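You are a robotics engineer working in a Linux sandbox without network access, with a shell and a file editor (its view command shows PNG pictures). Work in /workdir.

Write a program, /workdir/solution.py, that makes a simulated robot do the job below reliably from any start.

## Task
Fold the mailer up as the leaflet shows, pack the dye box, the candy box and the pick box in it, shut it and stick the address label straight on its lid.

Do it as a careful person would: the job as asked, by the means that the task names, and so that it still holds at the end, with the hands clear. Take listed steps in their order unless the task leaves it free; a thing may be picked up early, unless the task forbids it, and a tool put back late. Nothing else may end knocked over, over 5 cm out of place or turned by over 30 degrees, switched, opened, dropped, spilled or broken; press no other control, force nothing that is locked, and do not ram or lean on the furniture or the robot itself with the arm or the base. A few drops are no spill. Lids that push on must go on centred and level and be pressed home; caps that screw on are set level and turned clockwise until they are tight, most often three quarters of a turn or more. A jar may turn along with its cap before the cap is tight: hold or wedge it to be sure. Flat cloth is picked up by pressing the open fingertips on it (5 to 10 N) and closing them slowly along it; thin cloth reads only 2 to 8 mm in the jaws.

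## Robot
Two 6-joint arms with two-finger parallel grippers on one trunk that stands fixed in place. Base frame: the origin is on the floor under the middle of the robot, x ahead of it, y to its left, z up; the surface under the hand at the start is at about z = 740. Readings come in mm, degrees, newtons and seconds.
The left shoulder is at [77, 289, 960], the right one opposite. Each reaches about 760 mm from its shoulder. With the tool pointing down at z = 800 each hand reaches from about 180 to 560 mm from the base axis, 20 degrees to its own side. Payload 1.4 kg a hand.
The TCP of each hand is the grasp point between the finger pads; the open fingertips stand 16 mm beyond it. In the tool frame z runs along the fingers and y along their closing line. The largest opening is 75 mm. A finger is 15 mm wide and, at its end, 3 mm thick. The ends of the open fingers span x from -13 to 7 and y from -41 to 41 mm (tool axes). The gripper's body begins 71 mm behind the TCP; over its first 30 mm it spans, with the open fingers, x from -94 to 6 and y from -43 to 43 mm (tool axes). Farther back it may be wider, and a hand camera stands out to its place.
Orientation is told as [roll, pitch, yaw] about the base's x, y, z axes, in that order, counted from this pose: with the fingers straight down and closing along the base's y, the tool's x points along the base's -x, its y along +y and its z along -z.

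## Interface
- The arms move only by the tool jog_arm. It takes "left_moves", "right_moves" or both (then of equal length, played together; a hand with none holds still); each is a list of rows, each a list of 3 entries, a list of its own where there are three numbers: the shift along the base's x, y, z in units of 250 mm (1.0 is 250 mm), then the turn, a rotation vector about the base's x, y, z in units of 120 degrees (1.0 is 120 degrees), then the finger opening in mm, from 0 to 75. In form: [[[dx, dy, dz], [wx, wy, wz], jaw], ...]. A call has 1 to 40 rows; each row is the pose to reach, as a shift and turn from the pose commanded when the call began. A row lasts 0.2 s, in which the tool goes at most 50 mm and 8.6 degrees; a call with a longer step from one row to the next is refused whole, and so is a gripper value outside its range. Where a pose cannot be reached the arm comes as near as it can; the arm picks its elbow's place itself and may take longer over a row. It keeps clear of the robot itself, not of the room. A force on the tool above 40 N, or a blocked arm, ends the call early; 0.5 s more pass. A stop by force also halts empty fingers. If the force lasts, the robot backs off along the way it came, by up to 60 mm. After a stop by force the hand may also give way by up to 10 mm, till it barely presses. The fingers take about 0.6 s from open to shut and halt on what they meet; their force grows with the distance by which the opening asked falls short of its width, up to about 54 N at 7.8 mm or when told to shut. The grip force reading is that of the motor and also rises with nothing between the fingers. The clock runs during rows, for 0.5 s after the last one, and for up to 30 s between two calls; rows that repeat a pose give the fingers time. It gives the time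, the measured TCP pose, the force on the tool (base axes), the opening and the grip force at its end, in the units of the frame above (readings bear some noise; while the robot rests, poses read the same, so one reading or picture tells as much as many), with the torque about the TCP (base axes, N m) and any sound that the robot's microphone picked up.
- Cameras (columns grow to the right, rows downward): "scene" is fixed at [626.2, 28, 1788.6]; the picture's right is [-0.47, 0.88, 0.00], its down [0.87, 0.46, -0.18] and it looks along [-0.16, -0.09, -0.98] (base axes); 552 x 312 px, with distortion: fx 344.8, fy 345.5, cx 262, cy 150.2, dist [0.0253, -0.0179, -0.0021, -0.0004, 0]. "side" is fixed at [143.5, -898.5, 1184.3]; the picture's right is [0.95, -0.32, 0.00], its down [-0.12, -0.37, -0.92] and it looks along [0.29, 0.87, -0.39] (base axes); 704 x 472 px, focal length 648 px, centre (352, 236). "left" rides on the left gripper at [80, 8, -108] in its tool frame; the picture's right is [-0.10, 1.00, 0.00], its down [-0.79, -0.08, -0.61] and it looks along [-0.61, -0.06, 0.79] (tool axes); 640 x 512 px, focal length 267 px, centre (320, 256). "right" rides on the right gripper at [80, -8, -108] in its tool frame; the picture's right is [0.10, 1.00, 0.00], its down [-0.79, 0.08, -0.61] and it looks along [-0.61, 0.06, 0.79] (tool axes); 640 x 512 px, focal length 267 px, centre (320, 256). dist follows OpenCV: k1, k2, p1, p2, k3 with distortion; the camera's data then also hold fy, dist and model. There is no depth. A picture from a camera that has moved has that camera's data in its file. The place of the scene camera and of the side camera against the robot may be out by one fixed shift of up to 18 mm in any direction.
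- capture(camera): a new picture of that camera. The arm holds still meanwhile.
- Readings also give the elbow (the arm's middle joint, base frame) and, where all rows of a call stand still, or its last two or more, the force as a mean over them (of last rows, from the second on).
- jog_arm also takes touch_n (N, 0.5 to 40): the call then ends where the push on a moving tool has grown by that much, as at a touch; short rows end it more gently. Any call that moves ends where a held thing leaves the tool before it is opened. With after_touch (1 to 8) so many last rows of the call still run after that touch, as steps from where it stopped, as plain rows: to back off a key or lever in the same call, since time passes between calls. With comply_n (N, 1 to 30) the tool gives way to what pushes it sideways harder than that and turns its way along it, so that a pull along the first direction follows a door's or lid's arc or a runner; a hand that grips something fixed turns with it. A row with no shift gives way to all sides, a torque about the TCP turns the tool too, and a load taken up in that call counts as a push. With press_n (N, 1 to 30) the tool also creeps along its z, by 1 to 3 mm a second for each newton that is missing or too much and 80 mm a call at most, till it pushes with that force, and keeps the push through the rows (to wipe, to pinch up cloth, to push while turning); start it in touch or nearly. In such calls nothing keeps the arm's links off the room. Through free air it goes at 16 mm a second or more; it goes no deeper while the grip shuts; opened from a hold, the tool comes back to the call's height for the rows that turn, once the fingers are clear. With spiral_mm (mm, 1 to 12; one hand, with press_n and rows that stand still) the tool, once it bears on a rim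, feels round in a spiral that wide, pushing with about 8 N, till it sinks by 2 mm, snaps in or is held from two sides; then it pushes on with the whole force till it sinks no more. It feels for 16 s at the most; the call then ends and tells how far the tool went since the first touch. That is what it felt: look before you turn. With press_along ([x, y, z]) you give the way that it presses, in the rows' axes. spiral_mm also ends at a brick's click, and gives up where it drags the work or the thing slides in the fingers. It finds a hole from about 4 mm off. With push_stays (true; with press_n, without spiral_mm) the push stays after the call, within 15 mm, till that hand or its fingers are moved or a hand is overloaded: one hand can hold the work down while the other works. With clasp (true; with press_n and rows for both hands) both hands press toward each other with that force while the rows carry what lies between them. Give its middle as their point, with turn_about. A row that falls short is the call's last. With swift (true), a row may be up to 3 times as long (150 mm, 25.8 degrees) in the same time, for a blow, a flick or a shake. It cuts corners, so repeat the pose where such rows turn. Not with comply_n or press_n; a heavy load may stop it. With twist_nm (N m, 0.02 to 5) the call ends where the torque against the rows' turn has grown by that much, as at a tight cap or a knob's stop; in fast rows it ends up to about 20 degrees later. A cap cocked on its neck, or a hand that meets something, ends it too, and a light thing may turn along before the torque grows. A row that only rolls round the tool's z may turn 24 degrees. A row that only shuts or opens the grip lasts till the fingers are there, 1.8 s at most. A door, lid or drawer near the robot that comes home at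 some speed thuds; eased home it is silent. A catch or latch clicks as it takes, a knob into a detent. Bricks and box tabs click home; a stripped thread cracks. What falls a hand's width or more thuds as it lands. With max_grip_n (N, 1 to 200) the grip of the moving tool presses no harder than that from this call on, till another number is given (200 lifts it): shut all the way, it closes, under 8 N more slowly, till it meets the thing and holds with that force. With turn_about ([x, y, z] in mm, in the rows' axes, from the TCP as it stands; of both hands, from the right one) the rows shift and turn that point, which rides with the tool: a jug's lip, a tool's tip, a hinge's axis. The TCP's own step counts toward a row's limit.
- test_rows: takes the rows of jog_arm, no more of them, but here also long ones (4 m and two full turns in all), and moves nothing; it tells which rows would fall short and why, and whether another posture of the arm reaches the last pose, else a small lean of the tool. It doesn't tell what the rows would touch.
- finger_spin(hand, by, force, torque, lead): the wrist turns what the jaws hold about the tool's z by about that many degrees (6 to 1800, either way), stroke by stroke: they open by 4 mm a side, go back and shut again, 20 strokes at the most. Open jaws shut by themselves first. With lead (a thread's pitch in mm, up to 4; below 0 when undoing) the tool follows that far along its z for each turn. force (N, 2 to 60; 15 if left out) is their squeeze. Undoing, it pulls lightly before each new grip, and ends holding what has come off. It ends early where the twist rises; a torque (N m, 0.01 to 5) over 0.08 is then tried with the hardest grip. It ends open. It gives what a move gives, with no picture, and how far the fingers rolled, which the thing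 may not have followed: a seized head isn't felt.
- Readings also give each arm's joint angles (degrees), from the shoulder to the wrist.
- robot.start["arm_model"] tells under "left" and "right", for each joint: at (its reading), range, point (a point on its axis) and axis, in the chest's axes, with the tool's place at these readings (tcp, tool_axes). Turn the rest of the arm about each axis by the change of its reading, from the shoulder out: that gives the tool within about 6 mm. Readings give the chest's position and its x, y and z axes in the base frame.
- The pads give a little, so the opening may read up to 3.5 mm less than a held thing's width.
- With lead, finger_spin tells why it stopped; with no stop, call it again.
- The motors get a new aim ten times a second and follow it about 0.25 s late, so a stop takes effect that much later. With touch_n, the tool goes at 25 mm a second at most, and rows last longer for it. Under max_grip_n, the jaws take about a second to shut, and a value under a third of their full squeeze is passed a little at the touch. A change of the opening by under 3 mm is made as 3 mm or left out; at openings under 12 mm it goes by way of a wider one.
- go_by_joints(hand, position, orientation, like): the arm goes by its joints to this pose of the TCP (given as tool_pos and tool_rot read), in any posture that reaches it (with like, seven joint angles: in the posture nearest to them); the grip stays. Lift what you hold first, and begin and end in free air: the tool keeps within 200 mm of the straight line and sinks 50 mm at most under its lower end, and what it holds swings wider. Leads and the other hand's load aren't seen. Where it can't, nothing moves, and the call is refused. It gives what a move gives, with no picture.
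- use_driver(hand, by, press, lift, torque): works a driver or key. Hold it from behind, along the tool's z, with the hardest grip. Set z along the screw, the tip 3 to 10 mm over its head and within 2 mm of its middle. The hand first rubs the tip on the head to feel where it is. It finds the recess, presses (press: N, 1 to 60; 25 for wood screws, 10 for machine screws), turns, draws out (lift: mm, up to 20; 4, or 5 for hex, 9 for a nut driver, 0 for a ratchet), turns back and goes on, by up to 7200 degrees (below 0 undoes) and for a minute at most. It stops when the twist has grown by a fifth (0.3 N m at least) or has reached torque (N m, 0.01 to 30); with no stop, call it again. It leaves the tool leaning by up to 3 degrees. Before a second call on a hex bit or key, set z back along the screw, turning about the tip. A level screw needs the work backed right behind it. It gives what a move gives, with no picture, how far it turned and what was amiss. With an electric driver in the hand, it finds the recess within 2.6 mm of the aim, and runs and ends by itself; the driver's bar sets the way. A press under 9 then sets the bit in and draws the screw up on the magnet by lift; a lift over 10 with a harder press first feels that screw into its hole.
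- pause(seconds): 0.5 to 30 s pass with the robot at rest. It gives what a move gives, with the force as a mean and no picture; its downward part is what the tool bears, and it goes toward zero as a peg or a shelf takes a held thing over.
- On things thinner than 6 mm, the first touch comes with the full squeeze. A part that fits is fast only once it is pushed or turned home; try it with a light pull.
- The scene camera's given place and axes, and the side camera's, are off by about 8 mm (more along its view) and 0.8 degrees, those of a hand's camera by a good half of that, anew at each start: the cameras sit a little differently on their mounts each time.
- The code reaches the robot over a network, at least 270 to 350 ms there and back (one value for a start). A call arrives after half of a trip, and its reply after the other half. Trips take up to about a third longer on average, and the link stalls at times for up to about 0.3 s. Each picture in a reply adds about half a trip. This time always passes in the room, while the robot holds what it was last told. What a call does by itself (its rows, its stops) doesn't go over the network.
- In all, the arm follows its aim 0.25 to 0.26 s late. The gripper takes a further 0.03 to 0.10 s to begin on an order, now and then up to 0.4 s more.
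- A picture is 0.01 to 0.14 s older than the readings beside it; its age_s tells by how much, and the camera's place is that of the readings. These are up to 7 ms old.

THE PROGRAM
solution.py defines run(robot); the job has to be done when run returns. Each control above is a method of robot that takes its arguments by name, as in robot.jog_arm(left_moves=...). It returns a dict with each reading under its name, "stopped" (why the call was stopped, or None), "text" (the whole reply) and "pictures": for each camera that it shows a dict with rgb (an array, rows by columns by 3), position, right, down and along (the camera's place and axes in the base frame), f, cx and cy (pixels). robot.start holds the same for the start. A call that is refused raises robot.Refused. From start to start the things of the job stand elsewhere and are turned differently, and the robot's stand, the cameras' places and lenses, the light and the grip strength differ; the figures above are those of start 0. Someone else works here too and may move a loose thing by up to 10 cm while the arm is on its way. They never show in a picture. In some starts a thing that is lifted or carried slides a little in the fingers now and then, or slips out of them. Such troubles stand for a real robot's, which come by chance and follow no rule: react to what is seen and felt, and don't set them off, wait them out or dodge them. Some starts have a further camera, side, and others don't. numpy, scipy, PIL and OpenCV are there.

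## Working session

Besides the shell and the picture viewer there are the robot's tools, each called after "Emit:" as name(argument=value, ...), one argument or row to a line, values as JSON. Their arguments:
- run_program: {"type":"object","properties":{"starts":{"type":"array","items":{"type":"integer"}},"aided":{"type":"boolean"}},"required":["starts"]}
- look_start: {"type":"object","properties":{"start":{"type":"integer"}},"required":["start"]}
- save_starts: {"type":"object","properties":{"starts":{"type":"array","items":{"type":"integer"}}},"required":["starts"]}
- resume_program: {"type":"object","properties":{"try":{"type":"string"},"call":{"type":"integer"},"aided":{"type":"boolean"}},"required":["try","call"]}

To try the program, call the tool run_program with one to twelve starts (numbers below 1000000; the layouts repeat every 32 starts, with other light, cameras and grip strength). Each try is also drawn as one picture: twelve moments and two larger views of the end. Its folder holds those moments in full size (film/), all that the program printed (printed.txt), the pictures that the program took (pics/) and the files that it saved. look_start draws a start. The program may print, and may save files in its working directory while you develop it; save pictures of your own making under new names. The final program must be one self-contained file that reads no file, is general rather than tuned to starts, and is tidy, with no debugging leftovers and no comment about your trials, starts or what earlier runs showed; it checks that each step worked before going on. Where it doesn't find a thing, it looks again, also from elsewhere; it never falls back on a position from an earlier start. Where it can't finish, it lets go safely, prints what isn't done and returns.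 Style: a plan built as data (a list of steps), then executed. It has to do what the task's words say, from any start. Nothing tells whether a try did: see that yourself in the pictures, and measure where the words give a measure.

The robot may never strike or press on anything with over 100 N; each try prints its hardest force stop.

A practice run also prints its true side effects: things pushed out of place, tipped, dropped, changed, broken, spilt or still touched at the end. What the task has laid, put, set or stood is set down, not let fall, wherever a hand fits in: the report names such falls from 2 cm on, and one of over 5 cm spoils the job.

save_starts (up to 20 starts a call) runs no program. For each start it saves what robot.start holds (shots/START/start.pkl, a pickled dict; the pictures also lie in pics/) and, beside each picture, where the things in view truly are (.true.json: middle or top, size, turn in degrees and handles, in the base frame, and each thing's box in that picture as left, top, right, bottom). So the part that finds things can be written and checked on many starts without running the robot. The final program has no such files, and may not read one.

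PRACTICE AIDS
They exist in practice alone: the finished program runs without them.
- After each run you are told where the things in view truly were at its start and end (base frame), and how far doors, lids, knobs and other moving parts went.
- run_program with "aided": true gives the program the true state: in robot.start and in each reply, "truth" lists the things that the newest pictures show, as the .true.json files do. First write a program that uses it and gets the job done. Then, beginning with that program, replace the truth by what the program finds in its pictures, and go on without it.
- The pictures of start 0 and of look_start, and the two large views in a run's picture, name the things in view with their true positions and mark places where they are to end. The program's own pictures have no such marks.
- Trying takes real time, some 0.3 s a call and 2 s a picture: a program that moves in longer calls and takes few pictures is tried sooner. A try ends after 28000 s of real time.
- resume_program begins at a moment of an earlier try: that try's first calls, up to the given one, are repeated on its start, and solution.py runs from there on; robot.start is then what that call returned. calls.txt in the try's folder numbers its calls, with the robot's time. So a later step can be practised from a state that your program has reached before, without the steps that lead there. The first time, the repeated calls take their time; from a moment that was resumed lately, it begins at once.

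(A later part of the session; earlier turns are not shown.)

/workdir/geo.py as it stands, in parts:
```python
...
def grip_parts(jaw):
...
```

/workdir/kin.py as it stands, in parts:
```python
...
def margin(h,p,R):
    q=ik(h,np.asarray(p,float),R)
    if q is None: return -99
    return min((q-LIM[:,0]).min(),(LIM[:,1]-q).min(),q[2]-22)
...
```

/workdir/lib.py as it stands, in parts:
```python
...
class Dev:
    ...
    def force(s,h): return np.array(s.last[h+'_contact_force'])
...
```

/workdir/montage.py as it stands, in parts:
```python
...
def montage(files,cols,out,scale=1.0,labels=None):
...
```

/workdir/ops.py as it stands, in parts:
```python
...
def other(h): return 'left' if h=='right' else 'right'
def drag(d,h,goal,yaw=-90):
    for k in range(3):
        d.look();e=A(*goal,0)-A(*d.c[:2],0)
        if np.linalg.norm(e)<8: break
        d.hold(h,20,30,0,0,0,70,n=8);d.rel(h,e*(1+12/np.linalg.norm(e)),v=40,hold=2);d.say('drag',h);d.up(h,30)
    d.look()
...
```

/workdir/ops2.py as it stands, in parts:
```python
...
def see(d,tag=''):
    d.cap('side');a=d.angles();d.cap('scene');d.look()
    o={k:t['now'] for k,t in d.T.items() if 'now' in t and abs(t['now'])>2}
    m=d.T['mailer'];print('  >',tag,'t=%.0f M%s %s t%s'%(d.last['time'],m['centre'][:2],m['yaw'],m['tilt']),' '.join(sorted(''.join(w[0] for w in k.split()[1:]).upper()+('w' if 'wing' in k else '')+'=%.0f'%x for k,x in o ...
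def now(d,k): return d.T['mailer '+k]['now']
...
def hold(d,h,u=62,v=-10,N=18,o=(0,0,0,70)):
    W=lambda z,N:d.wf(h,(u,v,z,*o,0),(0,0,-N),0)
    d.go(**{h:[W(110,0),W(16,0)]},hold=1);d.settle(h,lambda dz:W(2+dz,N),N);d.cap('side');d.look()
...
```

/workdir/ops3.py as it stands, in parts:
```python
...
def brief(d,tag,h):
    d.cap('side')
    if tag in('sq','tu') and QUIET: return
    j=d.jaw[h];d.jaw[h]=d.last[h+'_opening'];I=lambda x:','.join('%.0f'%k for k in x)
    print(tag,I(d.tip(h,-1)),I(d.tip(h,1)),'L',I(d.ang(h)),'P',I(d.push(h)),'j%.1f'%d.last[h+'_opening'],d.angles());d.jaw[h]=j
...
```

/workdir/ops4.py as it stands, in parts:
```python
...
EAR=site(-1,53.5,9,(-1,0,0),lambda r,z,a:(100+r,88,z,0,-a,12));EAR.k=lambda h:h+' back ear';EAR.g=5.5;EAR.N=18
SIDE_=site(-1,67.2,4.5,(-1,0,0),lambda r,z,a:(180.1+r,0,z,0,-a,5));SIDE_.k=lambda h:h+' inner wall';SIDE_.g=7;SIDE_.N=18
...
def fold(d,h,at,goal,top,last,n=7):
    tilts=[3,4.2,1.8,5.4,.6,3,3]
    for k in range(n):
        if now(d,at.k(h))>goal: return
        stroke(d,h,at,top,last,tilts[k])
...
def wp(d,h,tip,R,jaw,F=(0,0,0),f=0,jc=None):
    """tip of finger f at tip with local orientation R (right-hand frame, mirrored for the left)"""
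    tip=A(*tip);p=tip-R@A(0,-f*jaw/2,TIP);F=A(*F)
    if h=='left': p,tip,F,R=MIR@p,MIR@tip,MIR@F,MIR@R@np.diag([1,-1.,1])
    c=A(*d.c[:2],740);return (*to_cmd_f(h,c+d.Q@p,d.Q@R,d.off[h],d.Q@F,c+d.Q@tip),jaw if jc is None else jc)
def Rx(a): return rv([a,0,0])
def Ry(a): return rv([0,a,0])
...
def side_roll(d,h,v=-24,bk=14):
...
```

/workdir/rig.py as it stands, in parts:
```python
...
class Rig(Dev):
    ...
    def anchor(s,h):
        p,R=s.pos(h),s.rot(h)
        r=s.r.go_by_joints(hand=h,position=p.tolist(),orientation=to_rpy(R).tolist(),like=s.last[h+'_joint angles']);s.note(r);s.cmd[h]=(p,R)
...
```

View /workdir/start0/pics/000_side.png

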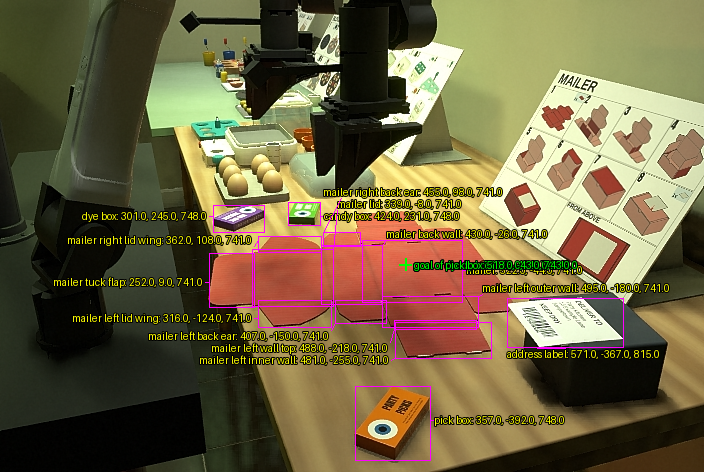

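View /workdir/runs/062_start28/film.png

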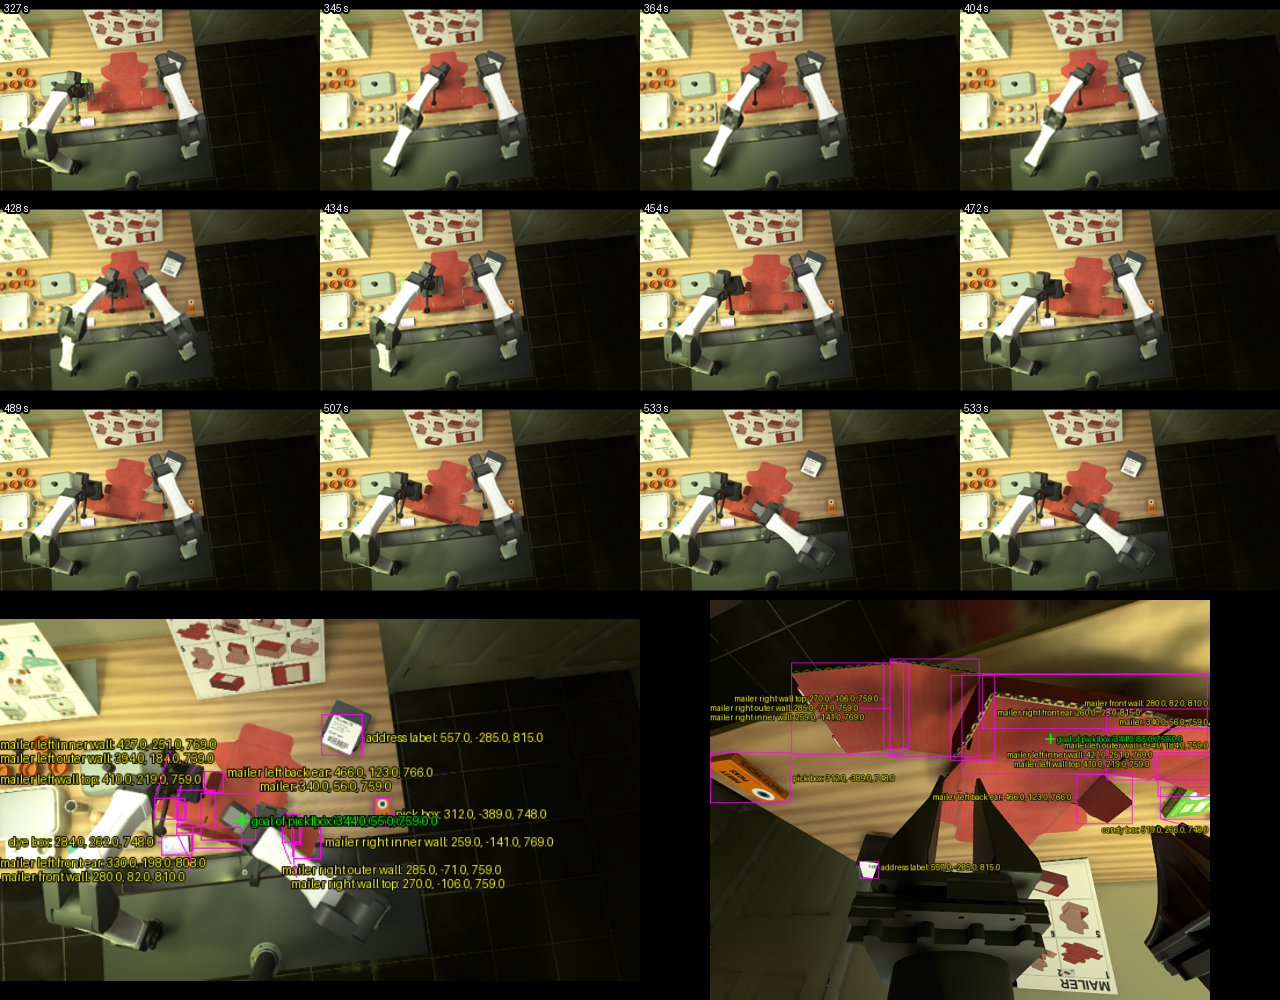

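```bash
cd /workdir; cat runs/062_start28/printed.txt | cut -c1-200; python -c "
import pickle,json
d=json.load(open('shots/28/pics/000_scene.true.json')) if __import__('os').path.exists('shots/28/pics/000_scene.true.json') else None
print(json.dumps(d)[:3000])
"; ls shots/28 shots/28/pics
```

```text
  >  t=433 M[408.0, 2.0] -91.0 t0 FW=66 LBE=65 RFE=71 RIW=18
pinch 107,91,17 109,91,16 L 25,0 P -1,-0,-1 j2.0 M[407   2 742] y-91.0 t0 LBE=65 LIW=17 LWT=-1 RFE=71 RIW=18
up 96,65,34 98,65,34 L 14,50 P 4,-7,-8 j2.0 M[396  -2 741] y-91.0 t0 BW=34 LBE=80 LFE=-3 LIW=17 LOW=1 LWT=-1 RBE=63 RIW=18
  >  t=453 M[389.0, 12.0] -95.0 t11 BW=12 FW=66 LBE=65 LIW=17 RBE=63 RFE=71 RIW=18
pinch 107,85,23 109,86,23 L 24,-1 P -1,-0,-2 j2.0 M[382  17 750] y-99.0 t8 BW=10 LBE=66 LFE=-2 LIW=17 LWT=-1 RIW=18
up 97,59,37 99,60,37 L 14,50 P 2,-0,-16 j2.0 M[376  12 741] y-98.0 t0 BW=38 LBE=82 LFE=-3 LIW=17 LOW=1 LWT=-1 RBE=63 RLWw=1
  >  t=471 M[370.0, 24.0] -101.0 t14 BW=14 FW=57 LBE=65 LIW=17 RBE=63 RFE=71 RIW=18
pinch 106,83,24 108,84,24 L 24,-1 P -1,-0,-1 j2.0 M[361  31 752] y-106.0 t10 BW=13 LBE=66 LFE=-1 LIW=17 LOW=1 LWT=-1 RBE=63 RIW=18
up 97,58,37 99,58,36 L 14,51 P 3,-3,-14 j2.0 M[361  25 742] y-104.0 t0 BW=44 LBE=83 LFE=-4 LIW=17 LOW=1 LWT=-1 RBE=63 RLWw=1
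  >  t=488 M[358.0, 35.0] -106.0 t17 BW=17 FW=57 LBE=65 LIW=17 RBE=63 RFE=71 RIW=18
pinch 106,81,26 108,81,25 L 24,-2 P -1,1,-2 j2.0 M[347  44 754] y-112.0 t13 BW=15 LBE=66 LFE=-1 LIW=17 LOW=2 LWT=-1 RBE=63 RLWw=1
up 96,57,37 98,57,37 L 14,51 P 2,-3,-14 j2.0 M[349  36 741] y-110.0 t0 BW=44 LBE=83 LFE=-4 LIW=17 LOW=1 LWT=-1 RBE=63 RLWw=1
  >  t=506 M[347.0, 46.0] -112.0 t18 BW=19 FW=57 LBE=65 LIW=17 RBE=63 RFE=71 RIW=18
   ! None ["right hand out of reach, approached as far as the arm can: row 7 (row 7: the arm would meet the robot's body; short by 26.0 mm and 4.0 degrees)"]
   ! None ["right hand out of reach, approached as far as the arm can: row 1 (row 1: the arm would meet the robot's body; short by 12.0 mm and 1.0 degrees)"]
low 267,-24,79 267,-24,79 L 30,14 P -3,0,-2 j0.0 M[347  46 760] y-112.0 t18 FW=57 LBE=65 LFE=-1 LIW=17 LWT=-1 RFE=70 RIW=18
   ! None ["right hand out of reach, approached as far as the arm can: row 1 (row 1: the arm would meet the robot's body; short by 10.0 mm and 1.0 degrees)"]
a 267,-24,79 267,-24,79 L 30,14 P -3,0,-2 j0.0 M[347  46 760] y-112.0 t18 FW=57 LBE=65 LFE=-1 LIW=17 LWT=-1 RFE=70 RIW=18
b 114,-27,114 160,-17,77 L 41,13 P -6,1,-4 j59.7 M[347  46 760] y-112.0 t18 LBE=65 LFE=-1 LIW=17 LWT=-1 RBE=63 RFE=70 RIW=18
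c 68,-26,82 124,-16,42 L 37,13 P 0,1,2 j69.6 M[347  46 760] y-112.0 t18 FW=57 LBE=65 LFE=-1 LWT=-1 RBE=63 RFE=70 RIW=18
d 54,-26,59 116,-20,39 L 20,14 P 1,-0,-0 j65.8 M[348  49 760] y-113.0 t18 FW=58 LBE=65 LFE=-1 LWT=-1 RBE=63 RFE=71 RIW=18
e 68,-25,35 117,-23,30 L 6,14 P 1,0,-2 j49.6 M[347  48 758] y-113.0 t16 FW=58 LBE=65 LFE=-1 LWT=-1 RBE=63 RFE=71 RIW=18
f 91,-25,24 118,-24,24 L 0,14 P 0,1,-2 j27.8 M[346  49 755] y-113.0 t13 FW=58 LBE=65 LFE=-1 LWT=-1 RBE=63 RFE=71 RIW=18
g 93,-24,21 94,-24,21 L -0,14 P -1,0,-3 j0.9 M[341  49 751] y-111.0 t9 FW=60 LBE=65 LFE=-1 LWT=-1 RBE=63 RFE=90 RIW=18
[]
  >  t=532 M[340.0, 56.0] -113.0 t17 BW=19 FW=59 LBE=65 LIW=17 RBE=63 RFE=71 RIW=18
{"time_s": 0.0, "things": [{"name": "mailer", "centre": [398.0, -48.0, 741.0], "size": [206.0, 118.0, 3.0], "yaw": -91.0, "tilt": 0, "foot_top_z": [740.0, 743.0], "box": [206, 136, 264, 173]}, {"name": "dye box", "centre": [297.0, 176.0, 748.0], "size": [85.0, 52.0, 16.0], "yaw": -103.0, "tilt": 0, "foot_top_z": [740.0, 756.0], "box": [163, 181, 189, 197]}, {"name": "mailer inside", "top": [402.0, -48.0, 743.0], "size": [162.0, 91.0], "yaw": -91.0}, {"name": "candy box", "centre": [419.0, 259.0, 748.0], "size": [80.0, 50.0, 16.0], "yaw": -114.0, "tilt": 0, "foot_top_z": [740.0, 756.0]}, {"name": "pick box", "centre": [312.0, -389.0, 748.0], "size": [90.0, 45.0, 16.0], "yaw": 175.0, "tilt": 0, "foot_top_z": [740.0, 756.0], "box": [323, 154, 337, 179]}, {"name": "address label", "centre": [557.0, -285.0, 815.0], "size": [95.0, 95.0, 0.0], "yaw": -121.0, "tilt": 0, "foot_top_z": [814.0, 816.0], "box": [278, 82, 312, 117]}, {"name": "mailer left front ear", "centre": [308.0, 79.0, 741.0], "handles": [[312.0, 100.0, 741.0]], "moves": "turns", "axis": [1.0, -0.02, 0.0], "pivot": [305.0, 53.0, 741.0], "now":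 -0.0, "shut_open": [90.0, 0.0], "box": [194, 173, 210, 191]}, {"name": "mailer right front ear", "centre": [303.0, -173.0, 741.0], "handles": [[307.0, -194.0, 741.0]], "moves": "turns", "axis": [-1.0, 0.02, 0.0], "pivot": [302.0, -147.0, 741.0], "now": -0.0, "shut_open": [90.0, 0.0], "box": [263, 167, 279, 186]}, {"name": "mailer right outer wall", "centre": [396.0, -187.0, 741.0], "moves": "turns", "axis": [-1.0, 0.02, 0.0], "pivot": [396.0, -152.0, 741.0], "now": -0.0, "shut_open": [90.0, 0.0], "box": [263, 142, 282, 167]}, {"name": "mailer right wall top", "centre": [395.0, -225.0, 741.0], "moves": "turns", "axis": [-1.0, 0.02, 0.0], "pivot": [395.0, -222.0, 741.0], "now": 0.0, "shut_open": [90.0, 0.0]}, {"name": "mailer left wall top", "centre": [401.0, 128.0, 741.0], "moves": "turns", "axis": [1.0, -0.02, 0.0], "pivot": [401.0, 125.0, 741.0], "now": 0.0, "shut_open": [90.0, 0.0]}, {"name": "mailer left outer wall", "centre": [400.0, 90.0, 741.0], "moves": "turns", "axis": [1.0, -0.02, 0.0], "pivot": [400.0, 55.0, 741.0], "now": -0.0, "shut_open": [90.0, 0.0], "box": [186, 141, 207, 174]}, {"name": "mailer right inner wall", "centre": [395.0, -263.0, 741.0], "handles": [[394.0, -290.0, 741.0]], "moves": "turns", "axis": [-1.0, 0.02, 0.0], "pivot": [395.0, -228.0, 741.0], "now": 0.0, "shut_open": [90.0, 0.0]}, {"name": "mailer left inner wall", "centre": [402.0, 166.0, 741.0], "handles": [[402.0, 193.0, 741.0]], "moves": "turns", "axis": [1.0, -0.02, 0.0], "pivot": [401.0, 132.0, 741.0], "now": 0.0, "shut_open": [90.0, 0.0], "box": [180, 143, 184, 174]}, {"name": "mailer right back ear", "centre": [489.0, -176.0, 741.0], "handles": [[484.0, -197.0, 741.0]], "moves": "turns", "axis": [-1.0, 0.02, 0.0], "pivot": [491.0, -150.0, 741.0], "now": 0.0, "shut_open": [90.0, 0.0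]}, {"name": "mailer front wall", "centre": [304.0, -47.0, 741.0], "moves": "tu
shots/28:
pics
start.pkl

shots/28/pics:
000_left.json
000_left.png
000_left.true.json
000_right.json
000_right.png
000_right.true.json
000_scene.json
000_scene.png
000_scene.true.json
000_side.json
000_side.png
000_side.true.json
```

```bash
cd /workdir; cat >> ops4.py <<'EOF'
def back_wall(d,h,a=17,b=40,l0=-20,l1=45,end=90):
    t0=now(d,'back wall');e0=now(d,h+' back ear')
    def W(t,j=0,N=0,b=b,e=None,dz=0):
        e=e0+(88-e0)*min(1,t/60) if e is None else e
        lean=l0+t if t<55 else l0+55+(l1-l0-55)*(t-55)/35
        R=Rx(t)@Ry(90-e)@Rx(lean-t)@BASE_R;c=A(0,59,1.4+dz)+Rx(t)@A(100+b*cs(e)[0],a,b*cs(e)[1])
        return wp(d,h,c+8*R[:,2],R,j,(0,0,-N))
    go=lambda W,**k:d.go(**{h:W},**k)
    go([W(0,34,b=120),W(0,34,b=80)]);go(W(0,34),v=80,hold=1);go(W(0),hold=4,max_grip_n=200);brief(d,'pinch',h)
    for t0,t1 in((0,30),(30,55),(55,75),(75,end)):
        go([W(t,N=np.interp(t,[0,30,55,90],[0,4,14,18])) for t in np.linspace(t0,t1,5)[1:]],w=20,v=40,hold=1);brief(d,'up%d'%t1,h)
    return W
EOF
cat > solution.py <<'EOF'
import sys; sys.path.insert(0,'/workdir')
from ops4 import *
def run(robot):
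    d=Rig(robot);see(d);d.anchor('right');d.anchor('left');h='left'
    d.go(right=d.wv('right',330,-330,170,0,0))
    drag(d,'left',(335,2));d.up('left',70);see(d)
    back_wall(d,h)
    see(d)
    side_roll(d,'right')
EOF
```

```text
(no output)
```

Emit:
resume_program(
  try="060_start28",
  call=275,
  aided=true,
)

```text
start 28: the program ran to its end; ended at 513 s after 58 calls; force stops 3, the hardest at 53 N; side effects: pk box left back ear is still touched; picture: runs/063_start28/film.png
truly, at the start (base frame, mm): mailer middle [398.0, -48.0, 741.0], turned -91.0 degrees; dye box middle [297.0, 176.0, 748.0], turned -103.0 degrees; mailer inside top [402.0, -48.0, 743.0], turned -91.0 degrees; candy box middle [419.0, 259.0, 748.0], turned -114.0 degrees; pick box middle [312.0, -389.0, 748.0], turned 175.0 degrees; address label middle [557.0, -285.0, 815.0], turned -121.0 degrees; mailer left front ear middle [308.0, 79.0, 741.0], turned to -0.0 degrees (shut 90.0, open 0.0); mailer right front ear middle [303.0, -173.0, 741.0], turned to -0.0 degrees (shut 90.0, open 0.0); mailer right outer wall middle [396.0, -187.0, 741.0], turned to -0.0 degrees (shut 90.0, open 0.0); mailer right wall top middle [395.0, -225.0, 741.0], turned to 0.0 degrees (shut 90.0, open 0.0); mailer left wall top middle [401.0, 128.0, 741.0], turned to 0.0 degrees (shut 90.0, open 0.0); mailer left outer wall middle [400.0, 90.0, 741.0], turned to -0.0 degrees (shut 90.0, open 0.0); mailer right inner wall middle [395.0, -263.0, 741.0], turned to 0.0 degrees (shut 90.0, open 0.0); mailer left inner wall middle [402.0, 166.0, 741.0], turned to 0.0 degrees (shut 90.0, open 0.0); mailer right back ear middle [489.0, -176.0, 741.0], turned to 0.0 degrees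 (shut 90.0, open 0.0); mailer front wall middle [304.0, -47.0, 741.0], turned to 0.0 degrees (shut 90.0, open 0.0)
truly, at the end (base frame, mm): mailer middle [372.0, -22.0, 741.0], turned -81.0 degrees; dye box middle [261.0, 267.0, 748.0], turned -112.0 degrees; mailer inside top [376.0, -22.0, 743.0], turned -81.0 degrees; candy box middle [518.0, 266.0, 748.0], turned 2.0 degrees; pick box middle [312.0, -389.0, 748.0], turned 175.0 degrees; address label middle [557.0, -285.0, 815.0], turned -121.0 degrees; mailer left back ear middle [404.0, 89.0, 783.0], turned to 78.4 degrees (shut 90.0, open 0.0); mailer left outer wall middle [350.0, 115.0, 742.0], turned to 0.6 degrees (shut 90.0, open 0.0); mailer left wall top middle [345.0, 153.0, 742.0], turned to 1.3 degrees (shut 90.0, open 0.0); mailer right inner wall middle [392.0, -154.0, 829.0], turned to 64.5 degrees (shut 90.0, open 0.0); mailer right front ear middle [339.0, -137.0, 782.0], turned to 71.0 degrees (shut 90.0, open 0.0); mailer left front ear middle [280.0, 92.0, 772.0], turned to 0.0 degrees (shut 90.0, open 0.0); mailer left inner wall middle [339.0, 188.0, 754.0], turned to 17.2 degrees (shut 90.0, open 0.0); mailer right wall top middle [395.0, -171.0, 797.0], turned to 10.0 degrees (shut 90.0, open 0.0); mailer left lid wing middle [464.0, 112.0, 858.0], turned to 0.3 degrees (shut 90.0, open 0.0); mailer back wall middle [444.0, -11.0, 774.0], turned to 65.9 degrees (shut 90.0, open 0.0)
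truly, parts that move: mailer left front ear turns from 90 (shut) to 0 (open) degrees: -0 at the start, -0 to -0 on the way, 0 at the end; mailer right front ear turns from 90 (shut) to 0 (open) degrees: -0 at the start, -0 to 89.7 on the way, 71 at the end; mailer right outer wall turns from 90 (shut) to 0 (open) degrees: -0 at the start, -0 to 89.9 on the way, 89.6 at the end; mailer right wall top turns from 90 (shut) to 0 (open) degrees: 0 at the start, -0.1 to 24.8 on the way, 10 at the end; mailer left wall top turns from 90 (shut) to 0 (open) degrees: 0 at the start, -0.7 to 1.3 on the way, 1.3 at the end; mailer left outer wall turns from 90 (shut) to 0 (open) degrees: -0 at the start, -0 to 1.4 on the way, 0.6 at the end; mailer right inner wall turns from 90 (shut) to 0 (open) degrees: 0 at the start, 0 to 117.3 on the way, 64.5 at the end; mailer left inner wall turns from 90 (shut) to 0 (open) degrees: 0 at the start, 0 to 17.2 on the way, 17.2 at the end
 t=433 M[408.0, 2.0] -91.0 t0 FW=66 LBE=65 RFE=71 RIW=18
drag t=446 tip [ 17 -34   1] F [ 6  0 11] j69.9 M[362   4 741] y-89.0 t0 FW=66 LBE=64 RBE=62 RFE=70
drag t=454 tip [16  9  1] F [ 7  0 10] j69.9 M[349   2 741] y-90.0 t0 FW=66 LBE=64 RBE=62 RFE=70
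drag t=462 tip [20 21  1] F [ 7  0 10] j69.9 M[344   1 741] y-90.0 t0 FW=66 LBE=64 RBE=62 RFE=70
  >  t=465 M[343.0, 1.0] -90.0 t0 FW=66 LBE=64 LIW=17 RBE=62 RFE=70 RIW=18
pinch 114,73,31 116,73,30 L 25,-22 P -1,-1,0 j2.0 M[342   1 742] y-90.0 t0 FW=66 LBE=65 LIW=17 RIW=18
up30 107,42,38 109,43,37 L 14,6 P -3,7,-13 j2.0 M[325   0 741] y-90.0 t0 BW=26 FW=66 LBE=75 LIW=17 LOW=1 RIW=18
   ! stopped in row 9 (left hand): the force on the tool passed its limit at 53 N (the readings []
up55 100,35,37 102,35,37 L 7,29 P -0,0,0 j2.0 M[332  -2 741] y-90.0 t0 BW=48 FW=66 LBE=83 LIW=17 RIW=18
   ! stopped in row 5 (left hand): the force on the tool passed its limit at 47 N (the readings []
up75 97,34,36 99,34,36 L 4,34 P -0,0,0 j2.0 M[335  -2 741] y-90.0 t0 BW=54 FW=66 LBE=86 LIW=17 RIW=18
   ! stopped in row 10 (left hand): the force on the tool passed its limit at 41 N (the reading []
up90 89,45,31 91,45,31 L 5,49 P -0,0,0 j2.0 M[361 -13 741] y-87.0 t0 BW=68 FW=66 LBE=84 LIW=17 RIW=18
  >  t=484 M[361.0, -13.0] -87.0 t0 BW=68 FW=66 LBE=84 LIW=17 RBE=62 RFE=70 RIW=18
low 268,-27,4 268,-27,4 L 42,13 P -4,2,-4 j0.0 M[361 -13 742] y-87.0 t0 BW=68 FW=66 LBE=84 LIW=17 RIW=18
a 198,-24,79 198,-24,79 L 42,14 P -1,0,0 j0.0 M[362 -12 743] y-87.0 t1 BW=68 LBE=85 LIW=17 LOW=1 RFE=70 RIW=33 ROW=23 RWT=8
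b 114,-28,116 159,-19,78 L 41,13 P -8,5,-9 j59.4 M[358 -10 744] y-89.0 t1 LBE=87 LIW=17 LOW=1 RBE=78 RFE=77 RIW=36 ROW=65 RWT=10
c 65,-29,87 121,-19,45 L 38,13 P -4,2,-6 j69.6 M[358 -10 741] y-89.0 t0 LBE=86 LIW=17 LOW=1 RBE=85 RFE=85 RIW=74 ROW=80 RWT=14
d 55,-27,61 117,-22,40 L 20,14 P -1,1,-7 j65.8 M[358 -10 741] y-89.0 t0 LBE=86 LIW=17 LOW=1 RBE=88 RFE=88 RIW=104 ROW=87 RWT=13
e 54,-24,44 103,-22,35 L 11,14 P 6,0,-9 j49.9 M[359 -12 741] y-88.0 t0 FW=65 LBE=85 RBE=90 RFE=90 RIW=116 ROW=90 RWT=12
f 59,-24,38 103,-23,33 L 7,14 P 7,4,-21 j44.4 M[359 -12 741] y-88.0 t0 FW=65 LBE=85 RBE=89 RFE=90 RIW=114 ROW=90 RWT=20
g 59,-28,32 101,-28,29 L 5,12 P 1,7,-27 j42.3 M[359 -12 741] y-88.0 t0 FW=66 LBE=85 RBE=89 RFE=90 RIW=112 ROW=90 RWT=24
[]
   ! stopped in row 3 (right hand): the held thing left the tool; the commanded pose is now the []
  >  t=512 M[372.0, -22.0] -81.0 t0 BW=66 FW=66 LBE=78 LIW=17 RBE=89 RFE=71 RIW=64 ROW=90 RWT=10
```

```bash
cd /workdir; cat montage.py; ls runs/063_start28/pics/*side.png | tr '\n' ' '; tail -30 runs/063_start28/calls.txt | cut -c1-150 | head -5
```

```text
import sys,cv2,numpy as np
def montage(files,cols,out,scale=1.0,labels=None):
    ims=[cv2.imread(f) if isinstance(f,str) else f for f in files]
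    ims=[cv2.resize(i,None,fx=scale,fy=scale,interpolation=cv2.INTER_AREA if scale<1 else cv2.INTER_CUBIC) for i in ims]
    h=max(i.shape[0] for i in ims);w=max(i.shape[1] for i in ims)
    rows=(len(ims)+cols-1)//cols
    M=np.zeros((rows*h,cols*w,3),np.uint8)
    for k,i in enumerate(ims):
        r,c=divmod(k,cols);M[r*h:r*h+i.shape[0],c*w:c*w+i.shape[1]]=i
        l=labels[k] if labels else (files[k][-28:] if isinstance(files[k],str) else str(k))
        cv2.putText(M,l,(c*w+4,r*h+14),0,0.45,(0,255,255),1)
    cv2.imwrite(out,M)
if __name__=='__main__':
    montage(sys.argv[4:],int(sys.argv[2]),sys.argv[1],float(sys.argv[3]))
runs/063_start28/pics/324_side.png runs/063_start28/pics/346_side.png runs/063_start28/pics/351_side.png runs/063_start28/pics/353_side.png runs/063_start28/pics/355_side.png runs/063_start28/pics/357_side.png runs/063_start28/pics/359_side.png runs/063_start28/pics/360_side.png runs/063_start28/pics/364_side.png runs/063_start28/pics/366_side.png runs/063_start28/pics/368_side.png runs/063_start28/pics/370_side.png runs/063_start28/pics/372_side.png runs/063_start28/pics/374_side.png runs/063_start28/pics/376_side.png runs/063_start28/pics/378_side.png runs/063_start28/pics/382_side.png 304 475.1 s capture
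305 477.7 s jog_arm
306 478.1 s capture
307 480.1 s jog_arm
308 480.5 s capture
```

```bash
cd /workdir; cat > ms.py <<'EOF'
import sys,glob,cv2
from montage import montage
# ms.py run cols x0,y0,x1,y1 scale idx...   (indices into the side pictures of a run)
run=sorted(glob.glob('runs/%s_*'%sys.argv[1]))[0];F=sorted(glob.glob(run+'/pics/*_side.png'),key=lambda f:int(f.split('/')[-1].split('_')[0]))
x0,y0,x1,y1=map(int,sys.argv[3].split(','));idx=[int(i) for i in sys.argv[5:]] or range(len(F))
montage([cv2.imread(F[i])[y0:y1,x0:x1] for i in idx],int(sys.argv[2]),'v/m.png',float(sys.argv[4]),[str(i) for i in idx])
EOF
python ms.py 063 3 150,60,560,400 1.1 7 9 10 11 13 16
```

```text
(no output)
```

View /workdir/v/m.png

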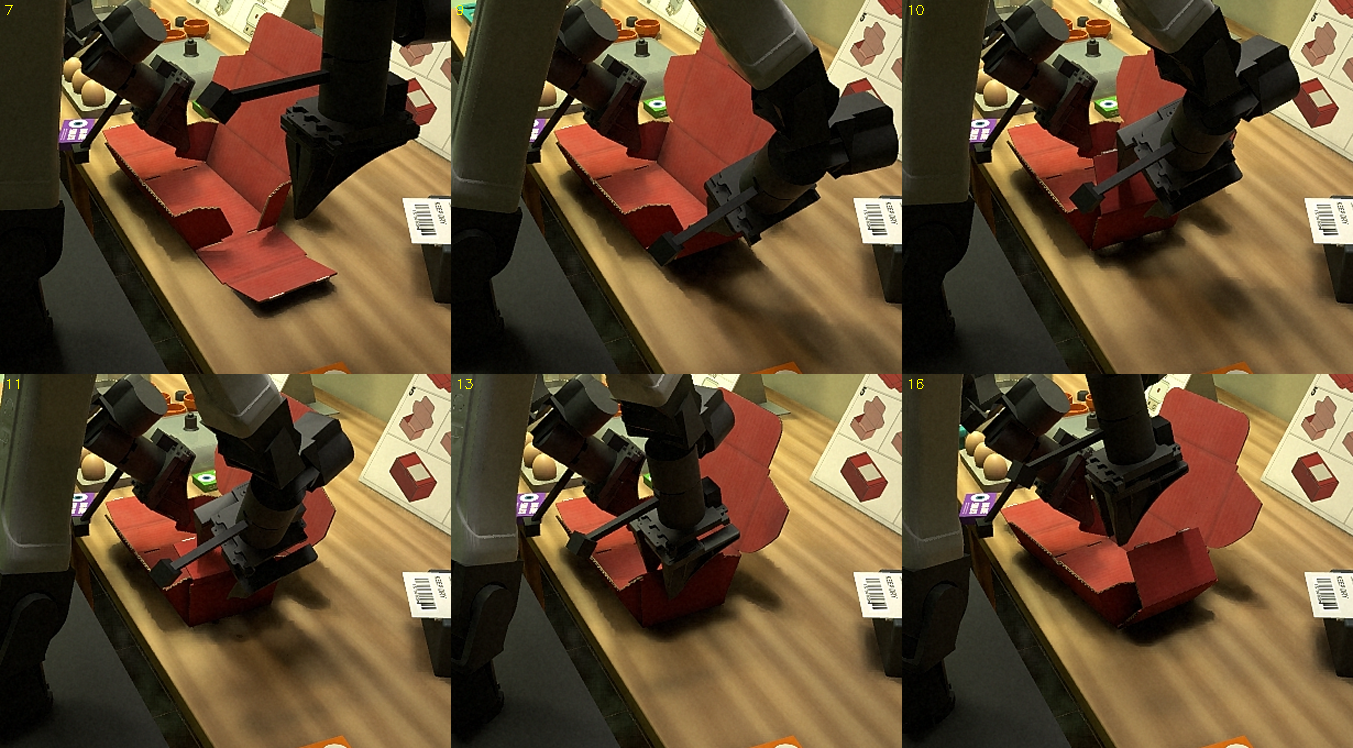

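```bash
cd /workdir; cat > v/scan1.py <<'EOF'
import sys; sys.path.insert(0,'/workdir')
from ops4 import *
from geo import grip_parts
G=np.vstack(list(grip_parts(3).values()))
def best(xh,yc,byaw,u,out,r=20):
    Q=Rz(byaw);hinge=A(xh,yc,741.4);top=0
    for t in range(0,75):
        R=Q@Rx(-t)@Ry(out)@Rz(90)@BASE_R;tip=hinge+Q@(A(u,0,0)+Rx(-t)@A(0,0,r));p=tip-16*R[:,2]
        if margin('right',p,R)<1.5: return top,'r'
        if (G@R.T+p)[:,2].min()<746: return top,'t'
        top=t
    return top,''
for xh in(270,300,330,360):
  for byaw in(-90,-105,-120):
    print(xh,byaw,' '.join('o%d:'%out+'/'.join('%d%s'%best(xh,0,byaw,u,out) for u in(-60,0,75)) for out in(0,20,30,40,48)))
EOF
python v/scan1.py
```

```text
270 -90 o0:27r/36r/44r o20:47r/51r/54r o30:57r/57t/57t o40:54t/54t/54t o48:37t/37t/37t
270 -105 o0:33r/45r/54r o20:59t/59t/59t o30:57t/57t/57t o40:54t/54t/54t o48:37t/37t/37t
270 -120 o0:47r/59r/61t o20:59t/59t/59t o30:57t/57t/57t o40:54t/54t/54t o48:37t/37t/37t
300 -90 o0:21r/31r/39r o20:41r/46r/49r o30:51r/53r/54r o40:54t/54t/54t o48:37t/37t/37t
300 -105 o0:25r/39r/48r o20:53r/59r/59t o30:57t/57t/57t o40:54t/54t/54t o48:37t/37t/37t
300 -120 o0:36r/52r/61t o20:59t/59t/59t o30:57t/57t/57t o40:54t/54t/54t o48:37t/37t/37t
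330 -90 o0:15r/26r/34r o20:35r/40r/44r o30:44r/47r/48r o40:54r/54t/53r o48:37t/37t/37t
330 -105 o0:16r/32r/43r o20:45r/52r/57r o30:57t/57t/57t o40:54t/54t/54t o48:37t/37t/37t
330 -120 o0:21r/44r/56r o20:59t/59t/59t o30:57t/57t/57t o40:54t/54t/54t o48:37t/37t/37t
360 -90 o0:9r/20r/29r o20:28r/35r/39r o30:37r/42r/43r o40:46r/49r/48r o48:37t/37t/37t
360 -105 o0:6r/25r/37r o20:35r/46r/51r o30:49r/56r/57t o40:54t/54t/54t o48:37t/37t/37t
360 -120 o0:5r/35r/49r o20:50r/59t/59t o30:57t/57t/57t o40:54t/54t/54t o48:37t/37t/37t
```

```bash
cd /workdir; cat >> ops4.py <<'EOF'
def front_over(d,h,u=70,out=35,r=26,top=148,N=12,wait=0):
    t0=now(d,'front wall')
    def W(t,j=0,r=r,N=0,du=0):
        R=Rx(90-t)@Ry(out)@Rz(90)@BASE_R
        return wp(d,h,A(u+du,-59,1.4)+Rx(90-t)@A(0,0,r),R,j,(0,0,-N))
    go=lambda W,**k:d.go(**{h:W},**k)
    go([W(90,30,140,du=40),W(t0,30,90,du=35)]);go(W(t0,30),v=80,hold=1);go(W(t0),hold=4,max_grip_n=200);brief(d,'pinch',h)
    ts=np.linspace(t0,top,4)
    for a,b in zip(ts,ts[1:]):
        off=d.cmd[h][0]-W(a)[0];off[:2]=0
        go([(W(t)[0]+off,*W(t)[1:]) for t in np.linspace(a,b,4)[1:]],w=15,v=40,hold=2,press_n=N,press_along=[0,0,-1]);brief(d,'t%d F%s'%(b,d.force(h).round()),h)
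    if wait: d.r.pause(seconds=wait)
    go([W(t,N=4) for t in np.linspace(top-10,84,6)],w=30);go(W(84,24),hold=3);go(W(88,24,120,du=40));see(d)
EOF
cat > solution.py <<'EOF'
import sys; sys.path.insert(0,'/workdir')
from ops4 import *
def run(robot):
    d=Rig(robot);see(d);d.anchor('right');d.anchor('left');h='right'
    front_over(d,h)
    front_over(d,h,wait=30)
EOF
```

```text
(no output)
```

Emit:
resume_program(
  try="054_start28",
  call=70,
  aided=true,
)

```text
start 28: the program ran to its end; ended at 220 s after 35 calls; force stops 0; side effects: none; picture: runs/064_start28/film.png
truly, at the start (base frame, mm): mailer middle [398.0, -48.0, 741.0], turned -91.0 degrees; dye box middle [297.0, 176.0, 748.0], turned -103.0 degrees; mailer inside top [402.0, -48.0, 743.0], turned -91.0 degrees; candy box middle [419.0, 259.0, 748.0], turned -114.0 degrees; pick box middle [312.0, -389.0, 748.0], turned 175.0 degrees; address label middle [557.0, -285.0, 815.0], turned -121.0 degrees; mailer left front ear middle [308.0, 79.0, 741.0], turned to -0.0 degrees (shut 90.0, open 0.0); mailer right front ear middle [303.0, -173.0, 741.0], turned to -0.0 degrees (shut 90.0, open 0.0); mailer right outer wall middle [396.0, -187.0, 741.0], turned to -0.0 degrees (shut 90.0, open 0.0); mailer right wall top middle [395.0, -225.0, 741.0], turned to 0.0 degrees (shut 90.0, open 0.0); mailer left wall top middle [401.0, 128.0, 741.0], turned to 0.0 degrees (shut 90.0, open 0.0); mailer left outer wall middle [400.0, 90.0, 741.0], turned to -0.0 degrees (shut 90.0, open 0.0); mailer right inner wall middle [395.0, -263.0, 741.0], turned to 0.0 degrees (shut 90.0, open 0.0); mailer left inner wall middle [402.0, 166.0, 741.0], turned to 0.0 degrees (shut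 90.0, open 0.0); mailer right back ear middle [489.0, -176.0, 741.0], turned to 0.0 degrees (shut 90.0, open 0.0); mailer front wall middle [304.0, -47.0, 741.0], turned to 0.0 degrees (shut 90.0, open 0.0)
truly, at the end (base frame, mm): mailer middle [399.0, -12.0, 742.0], turned -81.0 degrees; dye box middle [283.0, 262.0, 748.0], turned -91.0 degrees; mailer inside top [403.0, -11.0, 743.0], turned -81.0 degrees; candy box middle [516.0, 267.0, 748.0], turned 2.0 degrees; pick box middle [312.0, -389.0, 748.0], turned 175.0 degrees; address label middle [557.0, -285.0, 815.0], turned -121.0 degrees; mailer right front ear middle [355.0, -147.0, 775.0], turned to -1.1 degrees (shut 90.0, open 0.0); mailer front wall middle [336.0, -22.0, 776.0], turned to 81.8 degrees (shut 90.0, open 0.0); mailer right outer wall middle [420.0, -149.0, 742.0], turned to -0.0 degrees (shut 90.0, open 0.0); mailer right wall top middle [426.0, -187.0, 742.0], turned to 0.3 degrees (shut 90.0, open 0.0); mailer left inner wall middle [366.0, 200.0, 742.0], turned to 0.0 degrees (shut 90.0, open 0.0); mailer right inner wall middle [432.0, -224.0, 742.0], turned to -0.0 degrees (shut 90.0, open 0.0); mailer left wall top middle [372.0, 163.0, 742.0], turned to 0.1 degrees (shut 90.0, open 0.0); fresh egg middle [390.0, 356.0, 772.0], turned -90.0 degrees; mailer left outer wall middle [378.0, 125.0, 742.0], turned to -0.0 degrees (shut 90.0, open 0.0); mailer left front ear middle [316.0, 103.0, 775.0], turned to -1.1 degrees (shut 90.0, open 0.0)
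truly, parts that move: mailer left front ear turns from 90 (shut) to 0 (open) degrees: -0 at the start, -9.7 to -0 on the way, -1.1 at the end; mailer right front ear turns from 90 (shut) to 0 (open) degrees: -0 at the start, -8.3 to -0 on the way, -1.1 at the end; mailer right outer wall turns from 90 (shut) to 0 (open) degrees: -0 at the start, -0 to 6.3 on the way, -0 at the end; mailer right wall top turns from 90 (shut) to 0 (open) degrees: 0 at the start, 0 to 0.3 on the way, 0.3 at the end; mailer left wall top turns from 90 (shut) to 0 (open) degrees: 0 at the start, 0 to 0.1 on the way, 0.1 at the end; mailer left outer wall turns from 90 (shut) to 0 (open) degrees: -0 at the start, -0 to 0.1 on the way, -0 at the end; mailer right inner wall turns from 90 (shut) to 0 (open) degrees: 0 at the start, 0 to 0 on the way, -0 at the end; mailer left inner wall turns from 90 (shut) to 0 (open) degrees: 0 at the start, 0 to 0 on the way, 0 at the end
  >  t=138 M[394.0, -4.0] -92.0 t0 FW=72
pinch 71,-68,26 71,-66,26 L 37,18 P -0,0,-2 j2.0 M[392  -2 742] y-91.0 t0 FW=72 RBE=1
t97 F[ 0. -2. 13.] 62,-42,24 62,-40,24 L 37,-4 P 4,-6,-3 j2.0 M[412   7 742] y-92.0 t1 FW=94 RBE=1 ROW=1
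t122 F[-0. -0.  8.] 65,-42,20 65,-40,19 L 41,-32 P 2,-3,-2 j2.0 M[403   6 742] y-92.0 t0 FW=122 RBE=1
t148 F[ 2. -1. 12.] 67,-40,16 67,-38,14 L 57,-56 P -0,2,-5 j2.3 M[403   5 752] y-93.0 t6 FW=141 LFE=-10 RBE=6 RFE=-8 ROW=6
  >  t=164 M[396.0, -9.0] -86.0 t0 FW=80
pinch 70,-65,17 70,-63,17 L 36,10 P 24,-16,47 j2.0 M[392  -8 742] y-86.0 t0 FW=80 RBE=1 RFE=-1
t102 F[-0. -1. 12.] 64,-49,14 64,-47,13 L 38,-11 P 1,-3,-6 j2.0 M[406   0 742] y-87.0 t0 FW=102 LFE=-1 RBE=1 RFE=-1
t125 F[ 0. -1. 12.] 65,-45,10 65,-44,9 L 43,-36 P 1,-1,-5 j2.0 M[406   0 742] y-87.0 t0 FW=126 LFE=-1 RBE=1 RFE=-1
t148 F[ 1.  1. 11.] 69,-49,10 69,-48,9 L 55,-51 P 2,9,-4 j2.0 M[400  -3 752] y-88.0 t6 FW=138 LFE=-5 RBE=5 RFE=-8 ROW=6
  >  t=219 M[399.0, -12.0] -81.0 t0 FW=82
```

```bash
cd /workdir; cat > ops5.py <<'EOF'
from ops4 import *
DOWN=[0,0,-1]
def swing(d,h,W,ts,N,**k):
    off=d.cmd[h][0]-W(ts[0])[0];off[:2]=0
    return d.go(**{h:[(W(t)[0]+off,*W(t)[1:]) for t in ts[1:]]},w=25,v=60,press_n=N,press_along=DOWN,**k)
def leave(d,h,jaw=24,by=90):
    d.go(**{h:(None,None,jaw)},hold=3);d.go(**{h:(d.cmd[h][0]-by*d.cmd[h][1][:,2],)},v=150,hold=1);d.anchor(h)
def over(d,h,key,W,top=147,N=12):
    t0=now(d,key);go=lambda W,**k:d.go(**{h:W},**k)
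    go([W(90,30,140),W(t0,30,90)]);go(W(t0,30),v=80,hold=1);go(W(t0),hold=4,max_grip_n=200)
    swing(d,h,W,np.linspace(t0,top,9),N,hold=6);brief(d,'top',h)
    swing(d,h,W,np.linspace(top,82,6),N*.6);leave(d,h);see(d)
def front_over(d,h,u=70,out=35):
    def W(t,j=0,r=26): return wp(d,h,A(u+(r-26)*np.tan(rad(out))*.6,-59,1.4)+Rx(90-t)@A(0,0,r),Rx(90-t)@Ry(out)@Rz(90)@BASE_R,j)
    over(d,h,'front wall',W,N=14)
def ear_over(d,h,back=20):
    def W(t,j=0,r=22): return wp(d,h,A(100,88-(r-22)*np.tan(rad(back))*.6,1.4)+Ry(90-t)@A(0,0,r),Ry(90-t)@Rx(back)@BASE_R,j)
    over(d,h,h+' back ear',W,top=144,N=8)
def front_ear(d,h,top=140,z=28,r=44):
    t=now(d,'front wall')
    def W(e,r=r,z=z):
        q=A(100,-59,1.4)+Rx(90-t)@A(r*cs(e)[0]+7*cs(e)[1],r*cs(e)[1]-7*cs(e)[0],z)
        return wp(d,h,q,Ry(5)@Rz(-50)@BASE_R,0)
    go=lambda W,**k:d.go(**{h:W},**k)
    go([W(-25,50,120),W(-25,50,z+10)]);go([W(e) for e in np.linspace(-10,top,11)],v=50,hold=5);brief(d,'ear',h)
    go([W(e) for e in(110,85,60)]+[W(55,50,120)],v=90,hold=1);see(d)
def back_wall(d,h,l0,t1,a=34,b=22,keep=False,N=10):
    t0=now(d,'back wall');e0=now(d,h+' back ear')
    def W(t,j=0,b=b):
        e=e0+(90-e0)*min(1,(t-t0)/30)
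        return wp(d,h,A(0,59,1.4)+Rx(t)@A(100+b*cs(e)[0],a,b*cs(e)[1]),Rx(t)@Ry(90-e)@Rx(l0-t0)@BASE_R,j)
    go=lambda W,**k:d.go(**{h:W},**k)
    p=W(t0,30);go([(p[0]-k*p[1][:,2],*p[1:]) for k in(110,55)]);go(p,v=80,hold=1);go(W(t0),hold=4,max_grip_n=200);brief(d,'pinch',h)
    swing(d,h,W,np.linspace(t0,t1,9),N,hold=5,**({'push_stays':True} if keep else {}));brief(d,'up',h)
    if keep: return
    swing(d,h,W,np.linspace(t1,.64*(t1-20),5),N*.6);leave(d,h,by=70);see(d)
EOF
cat > solution.py <<'EOF'
import sys; sys.path.insert(0,'/workdir')
from ops5 import *
import ops3; ops3.QUIET=True
def run(robot):
    d=Rig(robot);see(d);d.anchor('right');d.anchor('left')
    d.go(right=d.wv('right',330,-330,170,0,0))
    d.hold('left',0,20,0,0,0,70,n=24);p,R=d.cmd['left'];d.go(left=(p+A(-70,12,0),Rz(-11)@R),v=30,hold=2);d.up('left',100);see(d)
    for h in HANDS[::-1]:
        d.go(**{other(h):d.wv(other(h),330,-330*SGN[other(h)],170,0,0)})
        fold(d,h,SIDE_,10,45,0)
        fold(d,h,EAR,48,45,25)
        ear_over(d,h)
    hold(d,'left',25,10,o=(0,15,0,70));front_ear(d,'right');d.go(right=d.wv('right',330,-330,170,0,0));d.up('left',110);see(d)
EOF
```

```text
(no output)
```

```bash
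cd /workdir; tail -3 runs/064_start28/calls.txt
```

```text
103 219.2 s jog_arm
104 219.5 s capture
105 220.0 s capture
```

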